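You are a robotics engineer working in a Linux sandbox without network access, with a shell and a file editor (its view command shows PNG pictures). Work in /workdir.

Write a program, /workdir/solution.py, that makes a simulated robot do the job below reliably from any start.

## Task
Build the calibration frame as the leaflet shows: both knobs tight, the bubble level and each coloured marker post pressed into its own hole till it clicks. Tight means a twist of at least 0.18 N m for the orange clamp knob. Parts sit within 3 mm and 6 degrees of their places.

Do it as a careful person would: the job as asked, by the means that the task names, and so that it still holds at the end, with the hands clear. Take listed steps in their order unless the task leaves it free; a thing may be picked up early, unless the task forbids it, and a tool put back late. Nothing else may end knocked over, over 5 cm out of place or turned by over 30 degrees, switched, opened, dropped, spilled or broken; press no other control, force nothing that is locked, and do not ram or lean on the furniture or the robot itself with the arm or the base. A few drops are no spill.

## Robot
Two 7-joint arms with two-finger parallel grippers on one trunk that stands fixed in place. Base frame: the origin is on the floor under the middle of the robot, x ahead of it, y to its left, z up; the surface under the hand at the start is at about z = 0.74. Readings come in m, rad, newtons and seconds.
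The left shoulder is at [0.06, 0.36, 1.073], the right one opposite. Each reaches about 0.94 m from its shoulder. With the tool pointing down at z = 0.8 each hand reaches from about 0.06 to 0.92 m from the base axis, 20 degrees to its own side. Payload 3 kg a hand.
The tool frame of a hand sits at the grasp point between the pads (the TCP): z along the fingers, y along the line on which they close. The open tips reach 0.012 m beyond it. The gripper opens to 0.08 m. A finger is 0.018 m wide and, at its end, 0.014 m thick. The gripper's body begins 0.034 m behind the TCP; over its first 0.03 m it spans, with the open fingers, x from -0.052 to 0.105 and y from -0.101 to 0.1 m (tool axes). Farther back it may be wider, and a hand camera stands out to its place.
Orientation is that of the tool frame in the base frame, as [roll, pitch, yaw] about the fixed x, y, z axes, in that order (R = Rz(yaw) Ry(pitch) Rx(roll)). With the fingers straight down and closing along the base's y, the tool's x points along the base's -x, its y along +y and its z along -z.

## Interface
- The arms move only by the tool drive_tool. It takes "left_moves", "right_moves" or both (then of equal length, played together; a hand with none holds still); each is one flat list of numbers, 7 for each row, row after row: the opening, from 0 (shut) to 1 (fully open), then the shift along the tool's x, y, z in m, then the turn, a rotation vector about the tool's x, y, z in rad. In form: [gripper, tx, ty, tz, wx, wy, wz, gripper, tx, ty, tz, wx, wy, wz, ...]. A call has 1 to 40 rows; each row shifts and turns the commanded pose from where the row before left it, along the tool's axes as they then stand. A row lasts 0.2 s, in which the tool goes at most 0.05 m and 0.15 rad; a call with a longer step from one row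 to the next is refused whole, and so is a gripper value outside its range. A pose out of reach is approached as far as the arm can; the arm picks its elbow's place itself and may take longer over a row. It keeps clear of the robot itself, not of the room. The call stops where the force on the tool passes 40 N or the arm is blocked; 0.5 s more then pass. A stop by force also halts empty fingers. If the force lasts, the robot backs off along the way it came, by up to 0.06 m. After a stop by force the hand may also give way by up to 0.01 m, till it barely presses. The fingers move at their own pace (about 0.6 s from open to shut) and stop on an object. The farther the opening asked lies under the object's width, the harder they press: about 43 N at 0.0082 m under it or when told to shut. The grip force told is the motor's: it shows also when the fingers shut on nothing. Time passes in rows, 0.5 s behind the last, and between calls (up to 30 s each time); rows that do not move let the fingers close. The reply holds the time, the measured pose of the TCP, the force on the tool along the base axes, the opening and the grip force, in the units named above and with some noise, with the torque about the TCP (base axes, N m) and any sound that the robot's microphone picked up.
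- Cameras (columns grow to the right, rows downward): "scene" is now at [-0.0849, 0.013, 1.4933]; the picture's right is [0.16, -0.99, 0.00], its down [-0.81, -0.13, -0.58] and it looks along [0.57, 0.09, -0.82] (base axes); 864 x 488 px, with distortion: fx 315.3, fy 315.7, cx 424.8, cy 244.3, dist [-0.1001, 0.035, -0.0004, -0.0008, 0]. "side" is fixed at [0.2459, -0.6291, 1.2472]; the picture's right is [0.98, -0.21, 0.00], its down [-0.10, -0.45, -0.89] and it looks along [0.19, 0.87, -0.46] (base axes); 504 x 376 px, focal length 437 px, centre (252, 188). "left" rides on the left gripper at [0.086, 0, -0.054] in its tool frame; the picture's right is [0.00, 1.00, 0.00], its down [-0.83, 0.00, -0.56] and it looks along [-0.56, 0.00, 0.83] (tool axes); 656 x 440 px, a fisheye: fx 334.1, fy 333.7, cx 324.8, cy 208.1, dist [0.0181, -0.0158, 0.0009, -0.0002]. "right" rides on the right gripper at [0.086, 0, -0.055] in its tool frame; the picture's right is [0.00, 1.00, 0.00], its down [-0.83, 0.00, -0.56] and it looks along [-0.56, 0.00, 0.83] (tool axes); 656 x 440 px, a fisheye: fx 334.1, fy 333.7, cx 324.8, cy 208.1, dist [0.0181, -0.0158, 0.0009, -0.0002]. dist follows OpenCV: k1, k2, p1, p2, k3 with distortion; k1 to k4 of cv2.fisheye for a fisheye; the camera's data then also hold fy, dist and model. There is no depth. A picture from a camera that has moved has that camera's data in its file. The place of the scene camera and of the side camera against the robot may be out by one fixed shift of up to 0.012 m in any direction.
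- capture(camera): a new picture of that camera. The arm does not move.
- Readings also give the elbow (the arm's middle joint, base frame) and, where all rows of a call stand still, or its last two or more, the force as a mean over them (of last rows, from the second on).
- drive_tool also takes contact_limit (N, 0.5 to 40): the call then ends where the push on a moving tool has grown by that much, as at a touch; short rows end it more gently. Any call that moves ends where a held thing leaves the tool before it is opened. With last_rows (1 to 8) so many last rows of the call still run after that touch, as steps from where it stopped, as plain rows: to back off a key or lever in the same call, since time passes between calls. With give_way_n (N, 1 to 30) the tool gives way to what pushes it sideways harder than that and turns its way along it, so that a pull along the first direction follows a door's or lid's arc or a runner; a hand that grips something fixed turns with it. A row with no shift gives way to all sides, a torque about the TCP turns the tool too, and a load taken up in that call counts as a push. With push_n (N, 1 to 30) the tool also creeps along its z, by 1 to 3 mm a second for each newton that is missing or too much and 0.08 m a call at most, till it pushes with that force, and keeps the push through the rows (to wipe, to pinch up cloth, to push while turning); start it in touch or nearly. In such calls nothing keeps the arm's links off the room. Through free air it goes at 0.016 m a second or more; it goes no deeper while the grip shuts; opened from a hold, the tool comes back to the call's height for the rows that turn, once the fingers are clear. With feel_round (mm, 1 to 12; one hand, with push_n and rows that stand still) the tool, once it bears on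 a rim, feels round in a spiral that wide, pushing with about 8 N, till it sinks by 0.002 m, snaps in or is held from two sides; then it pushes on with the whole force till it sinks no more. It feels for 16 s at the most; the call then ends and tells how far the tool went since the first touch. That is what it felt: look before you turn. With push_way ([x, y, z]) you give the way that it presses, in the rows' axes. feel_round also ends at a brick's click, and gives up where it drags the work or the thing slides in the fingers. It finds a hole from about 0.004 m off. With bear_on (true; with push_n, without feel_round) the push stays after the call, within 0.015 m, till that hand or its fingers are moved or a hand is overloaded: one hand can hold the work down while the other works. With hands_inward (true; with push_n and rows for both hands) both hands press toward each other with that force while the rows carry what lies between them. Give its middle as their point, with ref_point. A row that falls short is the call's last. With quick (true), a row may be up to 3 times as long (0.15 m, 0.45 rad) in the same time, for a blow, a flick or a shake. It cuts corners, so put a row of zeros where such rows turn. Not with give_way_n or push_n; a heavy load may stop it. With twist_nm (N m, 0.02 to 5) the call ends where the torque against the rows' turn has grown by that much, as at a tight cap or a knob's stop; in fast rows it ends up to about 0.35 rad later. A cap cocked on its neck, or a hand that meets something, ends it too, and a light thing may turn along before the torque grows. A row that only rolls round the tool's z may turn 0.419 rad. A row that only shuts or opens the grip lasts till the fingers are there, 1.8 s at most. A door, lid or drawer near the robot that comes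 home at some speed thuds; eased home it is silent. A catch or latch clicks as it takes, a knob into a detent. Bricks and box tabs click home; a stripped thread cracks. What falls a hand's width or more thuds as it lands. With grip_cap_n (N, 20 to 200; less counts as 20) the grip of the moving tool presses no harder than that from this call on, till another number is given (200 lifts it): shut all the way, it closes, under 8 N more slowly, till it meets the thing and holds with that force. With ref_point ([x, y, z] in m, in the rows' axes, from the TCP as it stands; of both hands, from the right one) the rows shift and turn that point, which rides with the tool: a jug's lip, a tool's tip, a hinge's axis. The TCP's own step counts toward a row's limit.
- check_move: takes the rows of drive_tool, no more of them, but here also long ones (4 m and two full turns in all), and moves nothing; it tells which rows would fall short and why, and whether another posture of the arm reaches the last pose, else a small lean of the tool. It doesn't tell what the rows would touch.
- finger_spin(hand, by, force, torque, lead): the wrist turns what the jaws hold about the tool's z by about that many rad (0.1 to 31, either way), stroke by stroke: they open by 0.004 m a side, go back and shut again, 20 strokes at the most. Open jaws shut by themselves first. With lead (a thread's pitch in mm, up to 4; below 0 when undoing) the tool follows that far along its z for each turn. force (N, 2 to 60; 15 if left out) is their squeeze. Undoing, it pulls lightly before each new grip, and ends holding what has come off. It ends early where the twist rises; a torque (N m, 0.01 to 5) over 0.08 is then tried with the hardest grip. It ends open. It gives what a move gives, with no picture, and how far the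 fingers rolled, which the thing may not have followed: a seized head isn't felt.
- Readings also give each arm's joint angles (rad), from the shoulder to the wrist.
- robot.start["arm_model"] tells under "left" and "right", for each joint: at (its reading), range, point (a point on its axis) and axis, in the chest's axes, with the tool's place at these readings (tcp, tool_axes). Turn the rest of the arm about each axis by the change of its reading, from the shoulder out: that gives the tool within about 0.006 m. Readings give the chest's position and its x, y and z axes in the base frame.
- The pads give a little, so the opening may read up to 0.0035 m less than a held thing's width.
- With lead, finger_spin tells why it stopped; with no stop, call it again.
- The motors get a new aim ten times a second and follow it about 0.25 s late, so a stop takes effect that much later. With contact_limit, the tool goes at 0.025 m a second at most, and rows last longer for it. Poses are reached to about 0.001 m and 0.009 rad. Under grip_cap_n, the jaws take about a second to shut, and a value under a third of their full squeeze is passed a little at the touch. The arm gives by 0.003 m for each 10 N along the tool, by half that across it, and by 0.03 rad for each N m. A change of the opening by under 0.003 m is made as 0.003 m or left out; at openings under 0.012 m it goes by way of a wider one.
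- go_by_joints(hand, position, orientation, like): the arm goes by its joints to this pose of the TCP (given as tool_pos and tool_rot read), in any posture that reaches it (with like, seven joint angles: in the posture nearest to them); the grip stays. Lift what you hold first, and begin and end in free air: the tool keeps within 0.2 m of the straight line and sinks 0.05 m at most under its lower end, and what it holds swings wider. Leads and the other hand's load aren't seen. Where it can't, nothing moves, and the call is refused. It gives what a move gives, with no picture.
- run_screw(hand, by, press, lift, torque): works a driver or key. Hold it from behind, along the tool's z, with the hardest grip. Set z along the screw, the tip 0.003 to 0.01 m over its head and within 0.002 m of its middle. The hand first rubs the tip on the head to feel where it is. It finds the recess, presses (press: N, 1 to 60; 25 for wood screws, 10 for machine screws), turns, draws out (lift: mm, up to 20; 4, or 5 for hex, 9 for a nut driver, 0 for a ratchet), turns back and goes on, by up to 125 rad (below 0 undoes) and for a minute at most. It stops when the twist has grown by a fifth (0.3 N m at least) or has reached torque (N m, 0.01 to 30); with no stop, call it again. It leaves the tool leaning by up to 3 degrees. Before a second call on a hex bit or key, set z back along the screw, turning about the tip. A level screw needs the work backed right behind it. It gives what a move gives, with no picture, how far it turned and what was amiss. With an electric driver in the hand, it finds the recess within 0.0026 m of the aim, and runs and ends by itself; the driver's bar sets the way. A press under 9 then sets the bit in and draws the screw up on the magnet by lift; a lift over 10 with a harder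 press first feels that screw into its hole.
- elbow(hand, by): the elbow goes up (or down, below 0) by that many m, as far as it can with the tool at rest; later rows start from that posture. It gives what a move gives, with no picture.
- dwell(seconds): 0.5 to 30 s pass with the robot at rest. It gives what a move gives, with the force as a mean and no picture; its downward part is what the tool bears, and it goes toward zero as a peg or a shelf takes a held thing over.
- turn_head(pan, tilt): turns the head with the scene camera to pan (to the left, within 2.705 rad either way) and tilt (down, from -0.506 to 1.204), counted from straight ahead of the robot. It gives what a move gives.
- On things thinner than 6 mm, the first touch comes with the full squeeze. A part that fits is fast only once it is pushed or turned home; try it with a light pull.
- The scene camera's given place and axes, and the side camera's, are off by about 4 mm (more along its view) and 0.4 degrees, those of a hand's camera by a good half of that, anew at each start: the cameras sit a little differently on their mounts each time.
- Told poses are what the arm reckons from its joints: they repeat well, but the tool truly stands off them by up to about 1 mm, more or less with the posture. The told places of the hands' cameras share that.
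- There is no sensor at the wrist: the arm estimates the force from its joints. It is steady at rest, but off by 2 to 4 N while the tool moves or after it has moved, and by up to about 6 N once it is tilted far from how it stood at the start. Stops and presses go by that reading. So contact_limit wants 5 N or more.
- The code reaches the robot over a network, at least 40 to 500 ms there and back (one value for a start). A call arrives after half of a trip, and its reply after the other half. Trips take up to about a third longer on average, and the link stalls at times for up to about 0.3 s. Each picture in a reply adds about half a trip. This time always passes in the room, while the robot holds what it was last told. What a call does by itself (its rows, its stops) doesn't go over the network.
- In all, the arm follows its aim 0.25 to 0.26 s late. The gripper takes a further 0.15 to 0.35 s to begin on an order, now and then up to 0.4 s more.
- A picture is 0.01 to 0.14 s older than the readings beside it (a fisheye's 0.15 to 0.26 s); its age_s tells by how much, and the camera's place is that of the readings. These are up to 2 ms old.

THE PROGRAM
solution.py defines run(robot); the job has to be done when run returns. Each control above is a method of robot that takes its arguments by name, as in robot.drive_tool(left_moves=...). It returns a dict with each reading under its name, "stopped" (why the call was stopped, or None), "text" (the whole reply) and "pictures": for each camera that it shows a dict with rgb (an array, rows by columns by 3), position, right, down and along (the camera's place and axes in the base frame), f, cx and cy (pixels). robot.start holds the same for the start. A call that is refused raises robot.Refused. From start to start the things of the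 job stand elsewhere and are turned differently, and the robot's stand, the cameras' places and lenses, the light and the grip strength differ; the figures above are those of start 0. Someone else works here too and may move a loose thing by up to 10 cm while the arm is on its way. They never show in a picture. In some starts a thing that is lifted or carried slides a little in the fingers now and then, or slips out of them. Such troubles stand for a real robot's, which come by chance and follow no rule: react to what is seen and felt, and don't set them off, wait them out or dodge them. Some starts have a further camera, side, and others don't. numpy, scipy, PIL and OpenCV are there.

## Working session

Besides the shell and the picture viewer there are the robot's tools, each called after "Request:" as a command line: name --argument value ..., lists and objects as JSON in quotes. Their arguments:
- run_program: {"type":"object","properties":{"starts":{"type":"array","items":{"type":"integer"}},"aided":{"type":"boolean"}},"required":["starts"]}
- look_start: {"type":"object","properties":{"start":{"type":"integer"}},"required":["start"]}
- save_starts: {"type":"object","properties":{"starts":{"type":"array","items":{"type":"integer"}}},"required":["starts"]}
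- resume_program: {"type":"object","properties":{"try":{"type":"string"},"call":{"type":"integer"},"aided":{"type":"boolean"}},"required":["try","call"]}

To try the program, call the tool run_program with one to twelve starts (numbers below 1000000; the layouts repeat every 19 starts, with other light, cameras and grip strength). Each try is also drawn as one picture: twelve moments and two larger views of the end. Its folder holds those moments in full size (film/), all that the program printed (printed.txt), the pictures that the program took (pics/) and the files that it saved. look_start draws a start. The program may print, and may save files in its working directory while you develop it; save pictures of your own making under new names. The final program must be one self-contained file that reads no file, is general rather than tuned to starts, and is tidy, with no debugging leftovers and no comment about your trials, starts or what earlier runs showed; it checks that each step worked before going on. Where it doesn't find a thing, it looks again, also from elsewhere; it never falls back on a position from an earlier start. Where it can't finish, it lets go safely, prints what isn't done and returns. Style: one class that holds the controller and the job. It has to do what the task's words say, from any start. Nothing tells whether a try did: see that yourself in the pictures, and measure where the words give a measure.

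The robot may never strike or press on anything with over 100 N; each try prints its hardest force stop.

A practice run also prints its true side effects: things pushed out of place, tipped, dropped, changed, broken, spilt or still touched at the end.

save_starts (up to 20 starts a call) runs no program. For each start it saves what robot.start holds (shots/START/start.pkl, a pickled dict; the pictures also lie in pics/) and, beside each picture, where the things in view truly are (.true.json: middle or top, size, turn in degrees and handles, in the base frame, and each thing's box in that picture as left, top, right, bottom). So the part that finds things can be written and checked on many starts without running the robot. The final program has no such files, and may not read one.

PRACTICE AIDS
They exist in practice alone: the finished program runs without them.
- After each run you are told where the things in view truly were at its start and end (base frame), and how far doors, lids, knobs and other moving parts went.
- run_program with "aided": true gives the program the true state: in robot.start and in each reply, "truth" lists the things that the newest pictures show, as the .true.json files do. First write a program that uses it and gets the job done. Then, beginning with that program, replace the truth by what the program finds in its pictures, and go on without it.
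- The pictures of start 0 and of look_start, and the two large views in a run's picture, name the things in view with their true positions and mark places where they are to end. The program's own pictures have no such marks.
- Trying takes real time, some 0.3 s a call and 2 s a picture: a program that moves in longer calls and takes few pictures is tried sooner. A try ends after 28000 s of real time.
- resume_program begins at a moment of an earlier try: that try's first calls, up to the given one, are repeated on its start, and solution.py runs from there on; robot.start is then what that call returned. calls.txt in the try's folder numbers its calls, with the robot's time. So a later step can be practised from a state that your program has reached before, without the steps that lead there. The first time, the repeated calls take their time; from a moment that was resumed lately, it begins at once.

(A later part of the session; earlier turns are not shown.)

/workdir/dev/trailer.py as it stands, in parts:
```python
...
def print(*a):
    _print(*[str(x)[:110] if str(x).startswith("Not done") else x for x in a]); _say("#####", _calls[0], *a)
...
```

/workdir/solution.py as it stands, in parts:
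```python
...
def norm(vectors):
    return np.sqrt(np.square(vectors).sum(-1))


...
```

View /workdir/runs/051_start148/film.png

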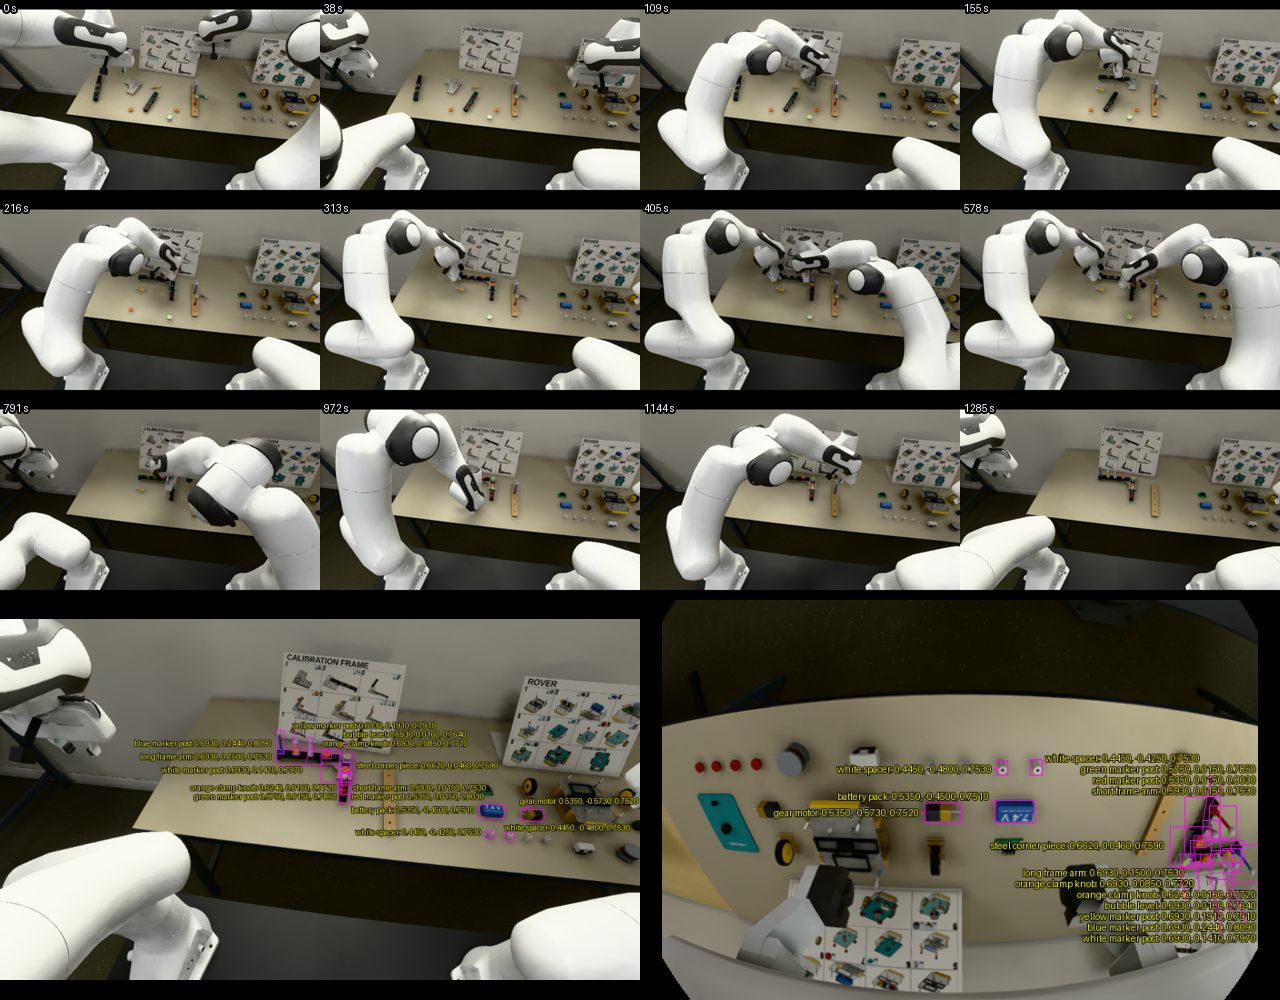

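View /workdir/runs/051_start144/film.png

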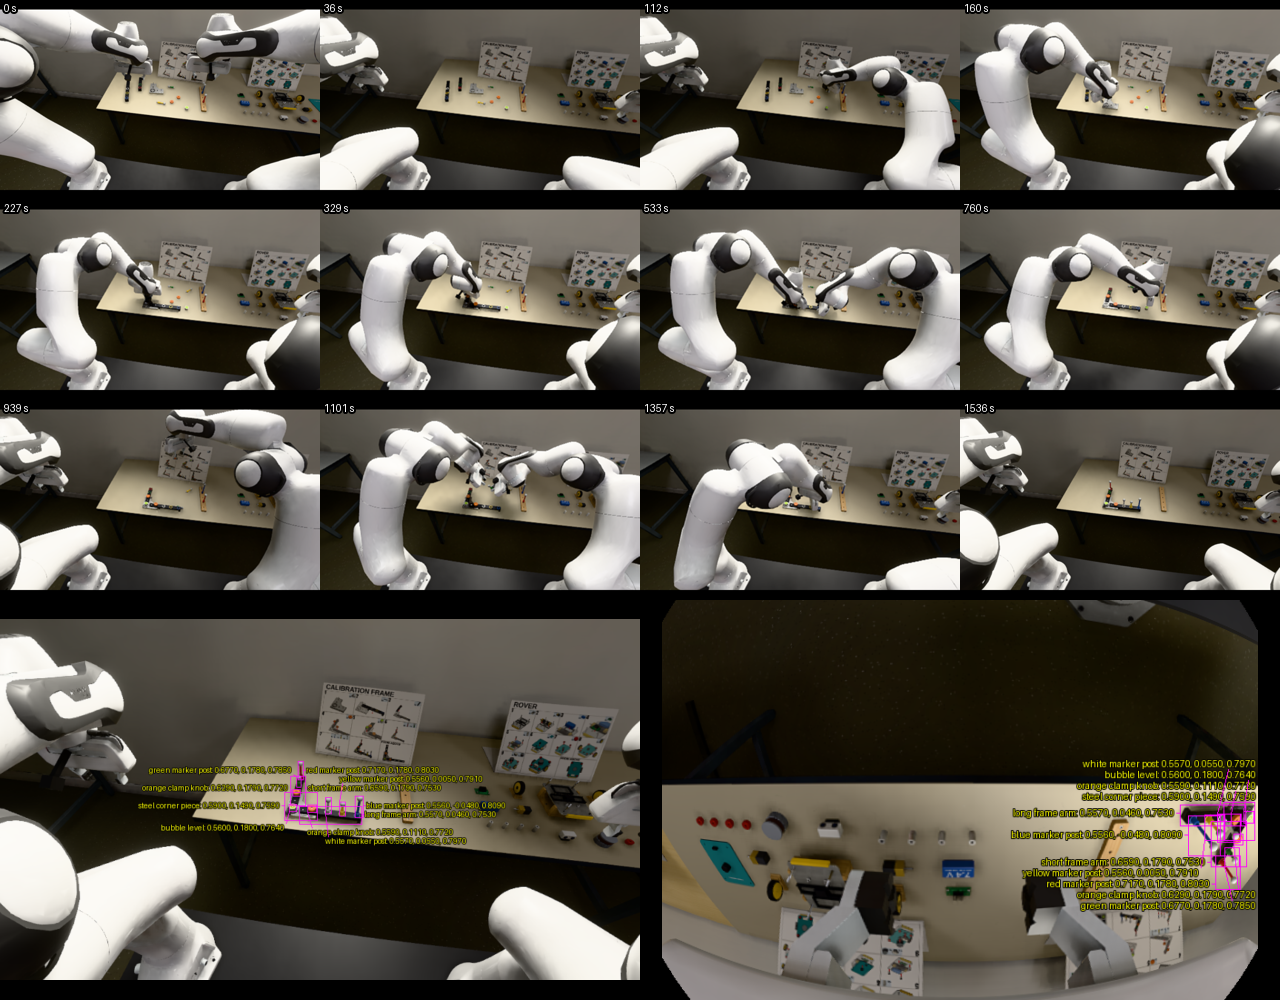

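Request:
run_program --starts '[151,152,153,155,156,157,158,159,160,161,162,163]'

```text
start 151: the program ran to its end; ended at 1397 s after 796 calls; force stops 0; side effects: none; picture: runs/052_start151/film.png
truly, at the start (base frame, m): steel corner piece middle [0.571, 0.084, 0.758], turned 7.0 degrees; long frame arm middle [0.661, 0.411, 0.753], turned -170.0 degrees; short frame arm middle [0.735, 0.221, 0.753], turned -33.0 degrees; orange clamp knob middle [0.465, -0.081, 0.746], turned -126.0 degrees; orange clamp knob middle [0.775, -0.015, 0.746], turned 54.0 degrees; bubble level middle [0.495, -0.269, 0.75], turned -123.0 degrees; yellow marker post middle [0.66, -0.19, 0.748], turned 161.0 degrees; red marker post middle [0.547, -0.23, 0.791], turned 180.0 degrees; green marker post middle [0.67, -0.061, 0.748], turned 55.0 degrees; blue marker post middle [0.643, -0.23, 0.797], turned 180.0 degrees; white marker post middle [0.691, -0.23, 0.785], turned 180.0 degrees; white spacer middle [0.495, -0.525, 0.753], turned -90.0 degrees; battery pack middle [0.585, -0.55, 0.751], turned -90.0 degrees; motor board middle [0.675, -0.55, 0.749], turned -90.0 degrees; white spacer middle [0.495, -0.58, 0.753], turned -90.0 degrees
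truly, at the end (base frame, m): steel corner piece middle [0.533, 0.057, 0.759], turned 119.0 degrees; long frame arm middle [0.509, 0.162, 0.753], turned 119.0 degrees; short frame arm middle [0.488, -0.004, 0.753], turned -150.0 degrees; orange clamp knob middle [0.515, 0.012, 0.772], turned -134.0 degrees; orange clamp knob middle [0.541, 0.106, 0.772], turned -15.0 degrees; bubble level middle [0.575, 0.045, 0.764], turned -124.0 degrees; yellow marker post middle [0.489, 0.198, 0.791], turned -56.0 degrees; red marker post middle [0.437, -0.033, 0.803], turned -172.0 degrees; green marker post middle [0.472, -0.013, 0.785], turned 89.0 degrees; blue marker post middle [0.463, 0.244, 0.809], turned -113.0 degrees; white marker post middle [0.514, 0.154, 0.797], turned -151.0 degrees; white spacer middle [0.495, -0.525, 0.753], turned -90.0 degrees; white spacer middle [0.495, -0.58, 0.753], turned -90.0 degrees
Setback: the short arm slipped out of the fingers.

start 152: the program ran to its end; ended at 1925 s after 877 calls; force stops 0; side effects: none; picture: runs/052_start152/film.png
truly, at the start (base frame, m): steel corner piece middle [0.472, 0.091, 0.758], turned -19.0 degrees; long frame arm middle [0.496, 0.421, 0.753], turned -169.0 degrees; short frame arm middle [0.58, 0.204, 0.753], turned 93.0 degrees; orange clamp knob middle [0.638, -0.062, 0.746], turned -18.0 degrees; orange clamp knob middle [0.433, 0.245, 0.746], turned 123.0 degrees; bubble level middle [0.559, -0.128, 0.75], turned 56.0 degrees; yellow marker post middle [0.47, -0.094, 0.748], turned -140.0 degrees; red marker post middle [0.447, -0.18, 0.791], turned 180.0 degrees; green marker post middle [0.333, -0.087, 0.748], turned 146.0 degrees; blue marker post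 middle [0.543, -0.18, 0.797], turned -180.0 degrees; white marker post middle [0.591, -0.18, 0.785], turned -180.0 degrees; calibration frame leaflet middle [0.829, 0.104, 0.873], turned -92.0 degrees
truly, at the end (base frame, m): steel corner piece middle [0.467, 0.076, 0.759], turned 89.0 degrees; long frame arm middle [0.501, 0.179, 0.753], turned 88.0 degrees; short frame arm middle [0.398, 0.046, 0.753], turned 179.0 degrees; orange clamp knob middle [0.498, 0.114, 0.772], turned -65.0 degrees; orange clamp knob middle [0.428, 0.046, 0.772], turned 48.0 degrees; bubble level middle [0.497, 0.045, 0.764], turned 56.0 degrees; yellow marker post middle [0.502, 0.219, 0.791], turned -60.0 degrees; red marker post middle [0.339, 0.047, 0.803], turned 135.0 degrees; green marker post middle [0.379, 0.046, 0.785], turned 81.0 degrees; blue marker post middle [0.503, 0.272, 0.809], turned 71.0 degrees; white marker post middle [0.5, 0.169, 0.797], turned -151.0 degrees; white spacer middle [0.395, -0.53, 0.753], turned -90.0 degrees; white spacer middle [0.395, -0.475, 0.753], turned -90.0 degrees; battery pack middle [0.485, -0.5, 0.751], turned -90.0 degrees; gear motor middle [0.485, -0.623, 0.752], turned 90.0 degrees
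Setback: the long arm slipped out of the fingers.
Setback: the green post slipped out of the fingers.

start 153: the program ran to its end; ended at 1490 s after 809 calls; force stops 0; side effects: none; picture: runs/052_start153/film.png
truly, at the start (base frame, m): steel corner piece middle [0.536, 0.118, 0.758], turned 18.0 degrees; long frame arm middle [0.544, 0.311, 0.753], turned -160.0 degrees; short frame arm middle [0.724, 0.199, 0.753], turned 72.0 degrees; orange clamp knob middle [0.561, -0.159, 0.746], turned 72.0 degrees; orange clamp knob middle [0.71, -0.141, 0.746], turned 77.0 degrees; bubble level middle [0.729, 0.075, 0.75], turned 179.0 degrees; yellow marker post middle [0.737, 0.006, 0.748], turned 66.0 degrees; red marker post middle [0.547, -0.28, 0.791], turned 180.0 degrees; green marker post middle [0.759, -0.218, 0.748], turned 33.0 degrees; blue marker post middle [0.643, -0.28, 0.797], turned 180.0 degrees; white marker post middle [0.691, -0.28, 0.785], turned 180.0 degrees; white spacer middle [0.495, -0.575, 0.753], turned -90.0 degrees
truly, at the end (base frame, m): steel corner piece middle [0.504, 0.045, 0.759], turned -90.0 degrees; long frame arm middle [0.474, -0.06, 0.753], turned -90.0 degrees; short frame arm middle [0.572, 0.076, 0.753], turned 1.0 degrees; orange clamp knob middle [0.542, 0.075, 0.772], turned 97.0 degrees; orange clamp knob middle [0.473, 0.006, 0.772], turned 67.0 degrees; bubble level middle [0.473, 0.075, 0.764], turned -176.0 degrees; yellow marker post middle [0.474, -0.1, 0.791], turned 78.0 degrees; red marker post middle [0.63, 0.077, 0.803], turned -75.0 degrees; green marker post middle [0.591, 0.076, 0.785], turned -67.0 degrees; blue marker post middle [0.475, -0.153, 0.809], turned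 -150.0 degrees; white marker post middle [0.474, -0.05, 0.797], turned -165.0 degrees; white spacer middle [0.495, -0.575, 0.753], turned -90.0 degrees; white spacer middle [0.495, -0.63, 0.753], turned -90.0 degrees
Setback: the long arm slipped out of the fingers.
Setback: the short arm slipped out of the fingers.

start 155: the program ran to its end; ended at 1530 s after 818 calls; force stops 0; side effects: none; picture: runs/052_start155/film.png
truly, at the start (base frame, m): steel corner piece middle [0.752, 0.173, 0.758], turned -118.0 degrees; long frame arm middle [0.769, 0.538, 0.753], turned 156.0 degrees; short frame arm middle [0.71, 0.359, 0.753], turned -53.0 degrees; orange clamp knob middle [0.619, 0.198, 0.746], turned 14.0 degrees; orange clamp knob middle [0.659, 0.04, 0.746], turned -3.0 degrees; bubble level middle [0.788, 0.053, 0.75], turned -86.0 degrees; yellow marker post middle [0.753, -0.093, 0.748], turned 166.0 degrees; red marker post middle [0.647, -0.13, 0.791], turned 180.0 degrees; green marker post middle [0.546, 0.237, 0.748], turned 132.0 degrees; blue marker post middle [0.743, -0.13, 0.797], turned 180.0 degrees; white marker post middle [0.791, -0.13, 0.785], turned 180.0 degrees; white spacer middle [0.595, -0.425, 0.753], turned -90.0 degrees; battery pack middle [0.685, -0.45, 0.751], turned -90.0 degrees; motor board middle [0.775, -0.45, 0.749], turned -90.0 degrees; white spacer middle [0.595, -0.48, 0.753], turned -90.0 degrees
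truly, at the end (base frame, m): steel corner piece middle [0.675, 0.056, 0.759], turned 104.0 degrees; long frame arm middle [0.68, 0.163, 0.753], turned 104.0 degrees; short frame arm middle [0.616, 0.009, 0.753], turned -166.0 degrees; orange clamp knob middle [0.645, 0.017, 0.772], turned -87.0 degrees; orange clamp knob middle [0.696, 0.1, 0.772], turned -50.0 degrees; bubble level middle [0.712, 0.033, 0.764], turned 3.0 degrees; yellow marker post middle [0.67, 0.203, 0.791], turned -62.0 degrees; red marker post middle [0.559, -0.006, 0.803], turned 164.0 degrees; green marker post middle [0.598, 0.004, 0.785], turned 94.0 degrees; blue marker post middle [0.657, 0.254, 0.809], turned 164.0 degrees; white marker post middle [0.682, 0.154, 0.797], turned 180.0 degrees

start 156: the program ran to its end; ended at 1197 s after 677 calls; force stops 0; side effects: none; picture: runs/052_start156/film.png
truly, at the start (base frame, m): steel corner piece middle [0.598, 0.088, 0.758], turned -95.0 degrees; long frame arm middle [0.708, 0.277, 0.753], turned -176.0 degrees; short frame arm middle [0.638, 0.387, 0.753], turned -149.0 degrees; orange clamp knob middle [0.548, -0.211, 0.746], turned 94.0 degrees; orange clamp knob middle [0.606, -0.097, 0.746], turned -93.0 degrees; bubble level middle [0.757, 0.018, 0.75], turned -179.0 degrees; yellow marker post middle [0.694, -0.099, 0.748], turned -33.0 degrees; red marker post middle [0.597, -0.28, 0.791], turned 180.0 degrees; green marker post middle [0.829, -0.323, 0.748], turned -69.0 degrees; blue marker post middle [0.693, -0.28, 0.797], turned 180.0 degrees; white marker post middle [0.741, -0.28, 0.785], turned 180.0 degrees; white spacer middle [0.545, -0.575, 0.753], turned -90.0 degrees; battery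 pack middle [0.635, -0.6, 0.751], turned -90.0 degrees; calibration frame leaflet middle [0.976, -0.094, 0.873], turned -90.0 degrees; motor board middle [0.725, -0.6, 0.749], turned -90.0 degrees; white spacer middle [0.545, -0.63, 0.753], turned -90.0 degrees
truly, at the end (base frame, m): steel corner piece middle [0.592, 0.026, 0.759], turned 120.0 degrees; long frame arm middle [0.566, 0.132, 0.753], turned 120.0 degrees; short frame arm middle [0.547, -0.034, 0.753], turned -150.0 degrees; orange clamp knob middle [0.573, -0.019, 0.772], turned 69.0 degrees; orange clamp knob middle [0.599, 0.075, 0.772], turned -132.0 degrees; bubble level middle [0.633, 0.015, 0.764], turned -178.0 degrees; yellow marker post middle [0.546, 0.167, 0.791], turned -56.0 degrees; red marker post middle [0.496, -0.063, 0.803], turned -164.0 degrees; green marker post middle [0.531, -0.044, 0.785], turned -63.0 degrees; blue marker post middle [0.52, 0.213, 0.809], turned -136.0 degrees; white marker post middle [0.571, 0.124, 0.797], turned -135.0 degrees; white spacer middle [0.545, -0.575, 0.753], turned -90.0 degrees; white spacer middle [0.545, -0.63, 0.753], turned -90.0 degrees

start 157: the program ran to its end; ended at 1459 s after 720 calls; force stops 0; side effects: none; picture: runs/052_start157/film.png
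truly, at the start (base frame, m): steel corner piece middle [0.657, 0.186, 0.758], turned -172.0 degrees; long frame arm middle [0.505, 0.391, 0.753], turned 174.0 degrees; short frame arm middle [0.615, 0.306, 0.753], turned 163.0 degrees; orange clamp knob middle [0.573, -0.12, 0.746], turned -9.0 degrees; orange clamp knob middle [0.463, 0.039, 0.746], turned -74.0 degrees; bubble level middle [0.394, 0.069, 0.75], turned 7.0 degrees; yellow marker post middle [0.45, -0.055, 0.748], turned 42.0 degrees; red marker post middle [0.497, -0.18, 0.791], turned 180.0 degrees; green marker post middle [0.54, 0.063, 0.748], turned -31.0 degrees; blue marker post middle [0.593, -0.18, 0.797], turned -180.0 degrees; white marker post middle [0.641, -0.18, 0.785], turned -180.0 degrees
truly, at the end (base frame, m): steel corner piece middle [0.572, 0.184, 0.759], turned -60.0 degrees; long frame arm middle [0.596, 0.078, 0.753], turned -60.0 degrees; short frame arm middle [0.617, 0.244, 0.753], turned 30.0 degrees; orange clamp knob middle [0.59, 0.23, 0.772], turned -53.0 degrees; orange clamp knob middle [0.564, 0.136, 0.772], turned -120.0 degrees; bubble level middle [0.53, 0.196, 0.764], turned 36.0 degrees; yellow marker post middle [0.616, 0.043, 0.791], turned 77.0 degrees; red marker post middle [0.668, 0.273, 0.803], turned 123.0 degrees; green marker post middle [0.633, 0.253, 0.785], turned -50.0 degrees; blue marker post middle [0.643, -0.003, 0.809], turned -150.0 degrees; white marker post middle [0.592, 0.087, 0.797], turned -150.0 degrees; white spacer middle [0.445, -0.53, 0.753], turned -90.0 degrees; white spacer middle [0.445, -0.475, 0.753], turned -90.0 degrees; battery pack middle [0.535, -0.5, 0.751], turned -90.0 degrees; gear motor middle [0.535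, -0.623, 0.752], turned 90.0 degrees

start 158: the program ran to its end; ended at 1469 s after 756 calls; force stops 0; side effects: none; picture: runs/052_start158/film.png
truly, at the start (base frame, m): steel corner piece middle [0.639, 0.14, 0.758], turned -51.0 degrees; long frame arm middle [0.776, 0.391, 0.753], turned 52.0 degrees; short frame arm middle [0.804, 0.185, 0.753], turned 123.0 degrees; orange clamp knob middle [0.699, -0.051, 0.746], turned -180.0 degrees; orange clamp knob middle [0.815, -0.099, 0.746], turned 84.0 degrees; bubble level middle [0.678, 0.015, 0.75], turned 127.0 degrees; yellow marker post middle [0.71, -0.171, 0.748], turned 155.0 degrees; red marker post middle [0.647, -0.23, 0.791], turned 180.0 degrees; green marker post middle [0.838, 0.054, 0.748], turned 93.0 degrees; blue marker post middle [0.743, -0.23, 0.797], turned -180.0 degrees; white marker post middle [0.791, -0.23, 0.785], turned -180.0 degrees; white spacer middle [0.595, -0.525, 0.753], turned -90.0 degrees; battery pack middle [0.685, -0.55, 0.751], turned -90.0 degrees; white spacer middle [0.595, -0.58, 0.753], turned -90.0 degrees
truly, at the end (base frame, m): steel corner piece middle [0.599, 0.158, 0.759], turned -76.0 degrees; long frame arm middle [0.595, 0.05, 0.753], turned -76.0 degrees; short frame arm middle [0.658, 0.205, 0.753], turned 14.0 degrees; orange clamp knob middle [0.579, 0.114, 0.772], turned 155.0 degrees; orange clamp knob middle [0.629, 0.197, 0.772], turned 93.0 degrees; bubble level middle [0.562, 0.18, 0.764], turned 142.0 degrees; yellow marker post middle [0.604, 0.01, 0.791], turned -68.0 degrees; red marker post middle [0.715, 0.219, 0.803], turned 93.0 degrees; green marker post middle [0.676, 0.209, 0.785], turned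 -51.0 degrees; blue marker post middle [0.617, -0.041, 0.809], turned -151.0 degrees; white marker post middle [0.592, 0.059, 0.797], turned -167.0 degrees
Setback: the red post does not show on its seat.

start 159: the program ran to its end; ended at 1174 s after 648 calls; force stops 0; side effects: none; picture: runs/052_start159/film.png
truly, at the start (base frame, m): steel corner piece middle [0.605, 0.124, 0.758], turned 84.0 degrees; long frame arm middle [0.574, 0.416, 0.753], turned -150.0 degrees; short frame arm middle [0.628, 0.257, 0.753], turned 4.0 degrees; orange clamp knob middle [0.5, 0.159, 0.746], turned 52.0 degrees; orange clamp knob middle [0.647, -0.046, 0.746], turned 85.0 degrees; bubble level middle [0.436, -0.258, 0.75], turned -63.0 degrees; yellow marker post middle [0.488, 0.077, 0.748], turned -16.0 degrees; red marker post middle [0.547, -0.18, 0.791], turned 180.0 degrees; green marker post middle [0.556, -0.019, 0.748], turned 32.0 degrees; blue marker post middle [0.643, -0.18, 0.797], turned 180.0 degrees; white marker post middle [0.691, -0.18, 0.785], turned 180.0 degrees; white spacer middle [0.495, -0.475, 0.753], turned -90.0 degrees; battery pack middle [0.585, -0.5, 0.751], turned -90.0 degrees; motor board middle [0.675, -0.5, 0.749], turned -90.0 degrees
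truly, at the end (base frame, m): steel corner piece middle [0.586, 0.121, 0.759], turned -47.0 degrees; long frame arm middle [0.635, 0.024, 0.753], turned -47.0 degrees; short frame arm middle [0.615, 0.191, 0.753], turned 44.0 degrees; orange clamp knob middle [0.593, 0.17, 0.772], turned 28.0 degrees; orange clamp knob middle [0.59, 0.072, 0.772], turned 100.0 degrees; bubble level middle [0.543, 0.122, 0.764], turned -35.0 degrees; yellow marker post middle [0.663, -0.006, 0.791], turned -79.0 degrees; red marker post middle [0.657, 0.231, 0.803], turned -165.0 degrees; green marker post middle [0.628, 0.203, 0.785], turned -76.0 degrees; blue marker post middle [0.699, -0.045, 0.809], turned -152.0 degrees; white marker post middle [0.628, 0.031, 0.797], turned -152.0 degrees; white spacer middle [0.495, -0.53, 0.753], turned -90.0 degrees; white spacer middle [0.495, -0.475, 0.753], turned -90.0 degrees

start 160: the program ran to its end; ended at 1480 s after 772 calls; force stops 0; side effects: none; picture: runs/052_start160/film.png
truly, at the start (base frame, m): steel corner piece middle [0.594, 0.12, 0.758], turned 74.0 degrees; long frame arm middle [0.68, 0.448, 0.753], turned 105.0 degrees; short frame arm middle [0.495, 0.305, 0.753], turned 32.0 degrees; orange clamp knob middle [0.532, -0.047, 0.746], turned -165.0 degrees; orange clamp knob middle [0.47, 0.154, 0.746], turned 30.0 degrees; bubble level middle [0.679, -0.018, 0.75], turned -30.0 degrees; yellow marker post middle [0.479, 0.081, 0.748], turned 124.0 degrees; red marker post middle [0.547, -0.18, 0.791], turned 180.0 degrees; green marker post middle [0.633, -0.081, 0.748], turned 174.0 degrees; blue marker post middle [0.643, -0.18, 0.797], turned 180.0 degrees; white marker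 post middle [0.691, -0.18, 0.785], turned 180.0 degrees
truly, at the end (base frame, m): steel corner piece middle [0.567, 0.205, 0.759], turned -76.0 degrees; long frame arm middle [0.562, 0.097, 0.753], turned -76.0 degrees; short frame arm middle [0.627, 0.251, 0.753], turned 14.0 degrees; orange clamp knob middle [0.547, 0.16, 0.772], turned 158.0 degrees; orange clamp knob middle [0.597, 0.244, 0.772], turned 81.0 degrees; bubble level middle [0.53, 0.227, 0.764], turned -47.0 degrees; yellow marker post middle [0.572, 0.057, 0.791], turned -42.0 degrees; red marker post middle [0.683, 0.265, 0.803], turned 104.0 degrees; green marker post middle [0.645, 0.255, 0.785], turned -70.0 degrees; blue marker post middle [0.585, 0.006, 0.809], turned -151.0 degrees; white marker post middle [0.56, 0.106, 0.797], turned -166.0 degrees; white spacer middle [0.495, -0.53, 0.753], turned -90.0 degrees; white spacer middle [0.495, -0.475, 0.753], turned -90.0 degrees
Setback: the yellow post slipped out of the fingers.

start 161: the program ran to its end; ended at 1417 s after 838 calls; force stops 1, the hardest at 40 N; side effects: none; picture: runs/052_start161/film.png
truly, at the start (base frame, m): steel corner piece middle [0.703, 0.021, 0.758], turned -94.0 degrees; long frame arm middle [0.799, 0.193, 0.753], turned -148.0 degrees; short frame arm middle [0.672, 0.383, 0.753], turned 116.0 degrees; orange clamp knob middle [0.537, 0.007, 0.746], turned -105.0 degrees; orange clamp knob middle [0.826, -0.041, 0.746], turned 118.0 degrees; bubble level middle [0.804, -0.222, 0.75], turned -65.0 degrees; yellow marker post middle [0.812, -0.111, 0.748], turned 41.0 degrees; red marker post middle [0.647, -0.28, 0.791], turned 180.0 degrees; green marker post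 middle [0.668, -0.343, 0.748], turned 96.0 degrees; blue marker post middle [0.743, -0.28, 0.797], turned 180.0 degrees; white marker post middle [0.791, -0.28, 0.785], turned 180.0 degrees; white spacer middle [0.595, -0.575, 0.753], turned -90.0 degrees; battery pack middle [0.685, -0.6, 0.751], turned -90.0 degrees; calibration frame leaflet middle [0.982, -0.141, 0.873], turned -91.0 degrees; white spacer middle [0.595, -0.63, 0.753], turned -90.0 degrees
truly, at the end (base frame, m): steel corner piece middle [0.635, 0.021, 0.759], turned 119.0 degrees; long frame arm middle [0.61, 0.127, 0.753], turned 119.0 degrees; short frame arm middle [0.589, -0.039, 0.753], turned -151.0 degrees; orange clamp knob middle [0.642, 0.069, 0.772], turned -178.0 degrees; orange clamp knob middle [0.616, -0.025, 0.772], turned 55.0 degrees; bubble level middle [0.676, 0.009, 0.764], turned -36.0 degrees; yellow marker post middle [0.59, 0.162, 0.791], turned -62.0 degrees; red marker post middle [0.538, -0.068, 0.803], turned -171.0 degrees; green marker post middle [0.573, -0.048, 0.785], turned -98.0 degrees; blue marker post middle [0.565, 0.208, 0.809], turned -137.0 degrees; white marker post middle [0.615, 0.118, 0.797], turned -136.0 degrees

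start 162: the program ran to its end; ended at 1352 s after 723 calls; force stops 0; side effects: none; picture: runs/052_start162/film.png
truly, at the start (base frame, m): steel corner piece middle [0.592, -0.007, 0.758], turned -172.0 degrees; long frame arm middle [0.687, 0.249, 0.753], turned 73.0 degrees; short frame arm middle [0.487, 0.176, 0.753], turned -157.0 degrees; orange clamp knob middle [0.67, -0.175, 0.746], turned -10.0 degrees; orange clamp knob middle [0.491, -0.059, 0.746], turned 173.0 degrees; bubble level middle [0.723, -0.092, 0.75], turned -44.0 degrees; yellow marker post middle [0.743, -0.261, 0.748], turned 107.0 degrees; red marker post middle [0.547, -0.33, 0.791], turned 180.0 degrees; green marker post middle [0.492, -0.174, 0.748], turned 172.0 degrees; blue marker post middle [0.643, -0.33, 0.797], turned -180.0 degrees; white marker post middle [0.691, -0.33, 0.785], turned -180.0 degrees; calibration frame leaflet middle [0.911, -0.056, 0.873], turned -96.0 degrees
truly, at the end (base frame, m): steel corner piece middle [0.635, -0.032, 0.759], turned 119.0 degrees; long frame arm middle [0.612, 0.074, 0.753], turned 119.0 degrees; short frame arm middle [0.589, -0.092, 0.753], turned -151.0 degrees; orange clamp knob middle [0.616, -0.077, 0.772], turned -12.0 degrees; orange clamp knob middle [0.643, 0.016, 0.772], turned 115.0 degrees; bubble level middle [0.676, -0.044, 0.764], turned -60.0 degrees; yellow marker post middle [0.592, 0.109, 0.791], turned -75.0 degrees; red marker post middle [0.538, -0.12, 0.803], turned -166.0 degrees; green marker post middle [0.573, -0.101, 0.785], turned -92.0 degrees; blue marker post middle [0.567, 0.156, 0.809], turned -137.0 degrees; white marker post middle [0.616, 0.065, 0.797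], turned -136.0 degrees; white spacer middle [0.495, -0.625, 0.753], turned -90.0 degrees; white spacer middle [0.495, -0.68, 0.753], turned -90.0 degrees

start 163: the program ran to its end; ended at 1508 s after 686 calls; force stops 0; side effects: none; picture: runs/052_start163/film.png
truly, at the start (base frame, m): steel corner piece middle [0.749, 0.132, 0.758], turned -86.0 degrees; long frame arm middle [0.688, 0.357, 0.753], turned -167.0 degrees; short frame arm middle [0.781, 0.276, 0.753], turned -170.0 degrees; orange clamp knob middle [0.676, -0.046, 0.746], turned -116.0 degrees; orange clamp knob middle [0.623, 0.002, 0.746], turned -170.0 degrees; bubble level middle [0.573, -0.107, 0.75], turned 126.0 degrees; yellow marker post middle [0.6, 0.079, 0.748], turned 82.0 degrees; red marker post middle [0.647, -0.23, 0.791], turned 180.0 degrees; green marker post middle [0.787, 0.017, 0.748], turned -93.0 degrees; blue marker post middle [0.743, -0.23, 0.797], turned 180.0 degrees; white marker post middle [0.791, -0.23, 0.785], turned 180.0 degrees
truly, at the end (base frame, m): steel corner piece middle [0.618, 0.229, 0.759], turned -61.0 degrees; long frame arm middle [0.64, 0.123, 0.753], turned -62.0 degrees; short frame arm middle [0.663, 0.29, 0.753], turned 29.0 degrees; orange clamp knob middle [0.609, 0.181, 0.772], turned -163.0 degrees; orange clamp knob middle [0.637, 0.275, 0.772], turned -172.0 degrees; bubble level middle [0.576, 0.241, 0.764], turned 154.0 degrees; yellow marker post middle [0.66, 0.087, 0.791], turned 99.0 degrees; red marker post middle [0.714, 0.318, 0.803], turned -150.0 degrees; green marker post middle [0.679, 0.299, 0.785], turned -28.0 degrees; blue marker post middle [0.685, 0.04, 0.809], turned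 -152.0 degrees; white marker post middle [0.636, 0.131, 0.797], turned -155.0 degrees
```

```bash
cd /workdir; cmp solution.py runs/052_start163/solution.py && echo same; grep -l "slipped" runs/05[12]_*/printed.txt | wc -l; cat runs/05[12]_*/printed.txt | grep -c slipped; cat runs/05[12]_*/printed.txt | grep -v slipped | sort | uniq -c
python - <<'E'
import numpy as np
R={151:[(533,57),119,(509,162),(488,-4),(515,12),(541,106),(575,45),(489,198),(437,-33),(472,-13),(463,244),(514,154)],
152:[(467,76),89,(501,179),(398,46),(498,114),(428,46),(497,45),(502,219),(339,47),(379,46),(503,272),(500,169)],
153:[(504,45),-90,(474,-60),(572,76),(542,75),(473,6),(473,75),(474,-100),(630,77),(591,76),(475,-153),(474,-50)],
155:[(675,56),104,(680,163),(616,9),(645,17),(696,100),(712,33),(670,203),(559,-6),(598,4),(657,254),(682,154)],
156:[(592,26),120,(566,132),(547,-34),(573,-19),(599,75),(633,15),(546,167),(496,-63),(531,-44),(520,213),(571,124)],
157:[(572,184),-60,(596,78),(617,244),(590,230),(564,136),(530,196),(616,43),(668,273),(633,253),(643,-3),(592,87)],
158:[(599,158),-76,(595,50),(658,205),(579,114),(629,197),(562,180),(604,10),(715,219),(676,209),(617,-41),(592,59)],
159:[(586,121),-47,(635,24),(615,191),(593,170),(590,72),(543,122),(663,-6),(657,231),(628,203),(699,-45),(628,31)],
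160:[(567,205),-76,(562,97),(627,251),(547,160),(597,244),(530,227),(572,57),(683,265),(645,255),(585,6),(560,106)],
161:[(635,21),119,(610,127),(589,-39),(642,69),(616,-25),(676,9),(590,162),(538,-68),(573,-48),(565,208),(615,118)],
162:[(635,-32),119,(612,74),(589,-92),(616,-77),(643,16),(676,-44),(592,109),(538,-120),(573,-101),(567,156),(616,65)],
163:[(618,229),-61,(640,123),(663,290),(609,181),(637,275),(576,241),(660,87),(714,318),(679,299),(685,40),(636,131)]}
seats=np.array([(134.5,0),(0,99.5),(69,0),(0,69),(0,0),(175,0),(0,158),(0,118),(228,0),(125,0)])
for s,(c,a,*P) in R.items():
    a=np.radians(a); M=np.array([[np.cos(a),-np.sin(a)],[np.sin(a),np.cos(a)]])
    L=(np.array(P)-c)@M+30.5
    if L[2,0]<L[3,0]: L[[2,3]]=L[[3,2]]
    print(s,'worst %.1f mm'%np.linalg.norm(L-seats,axis=1).max())
E
```

```text
same
9
11
      1 Setback: the green post is not where it was.
      1 Setback: the left hand got stuck on its way.
      2 Setback: the red post does not show on its seat.
151 worst 1.7 mm
152 worst 2.3 mm
153 worst 2.1 mm
155 worst 1.6 mm
156 worst 1.4 mm
157 worst 1.9 mm
158 worst 0.9 mm
159 worst 1.6 mm
160 worst 0.9 mm
161 worst 1.6 mm
162 worst 1.2 mm
163 worst 2.5 mm
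```

View /workdir/runs/052_start152/film.png

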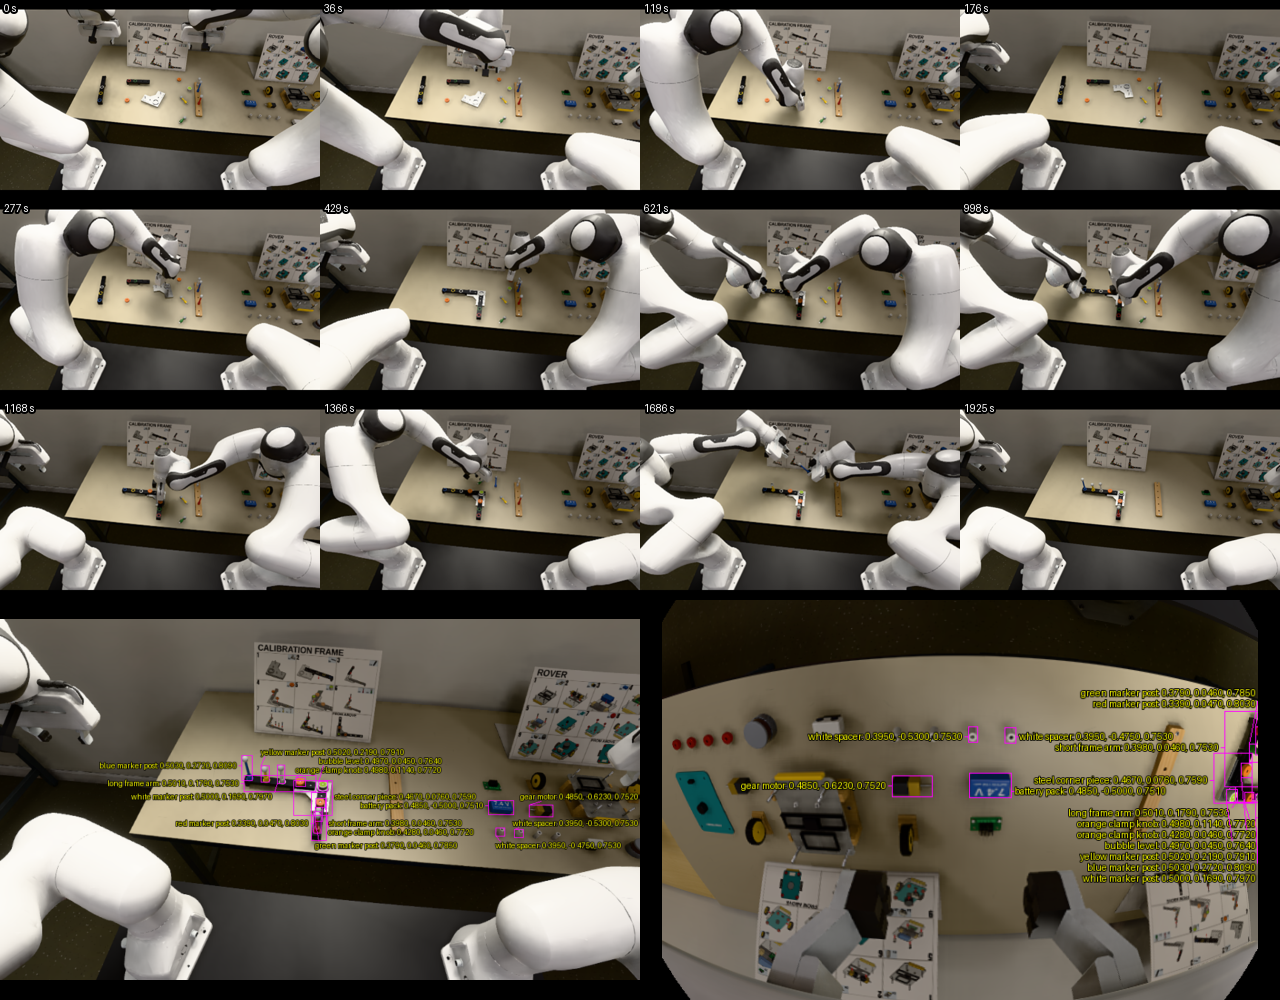

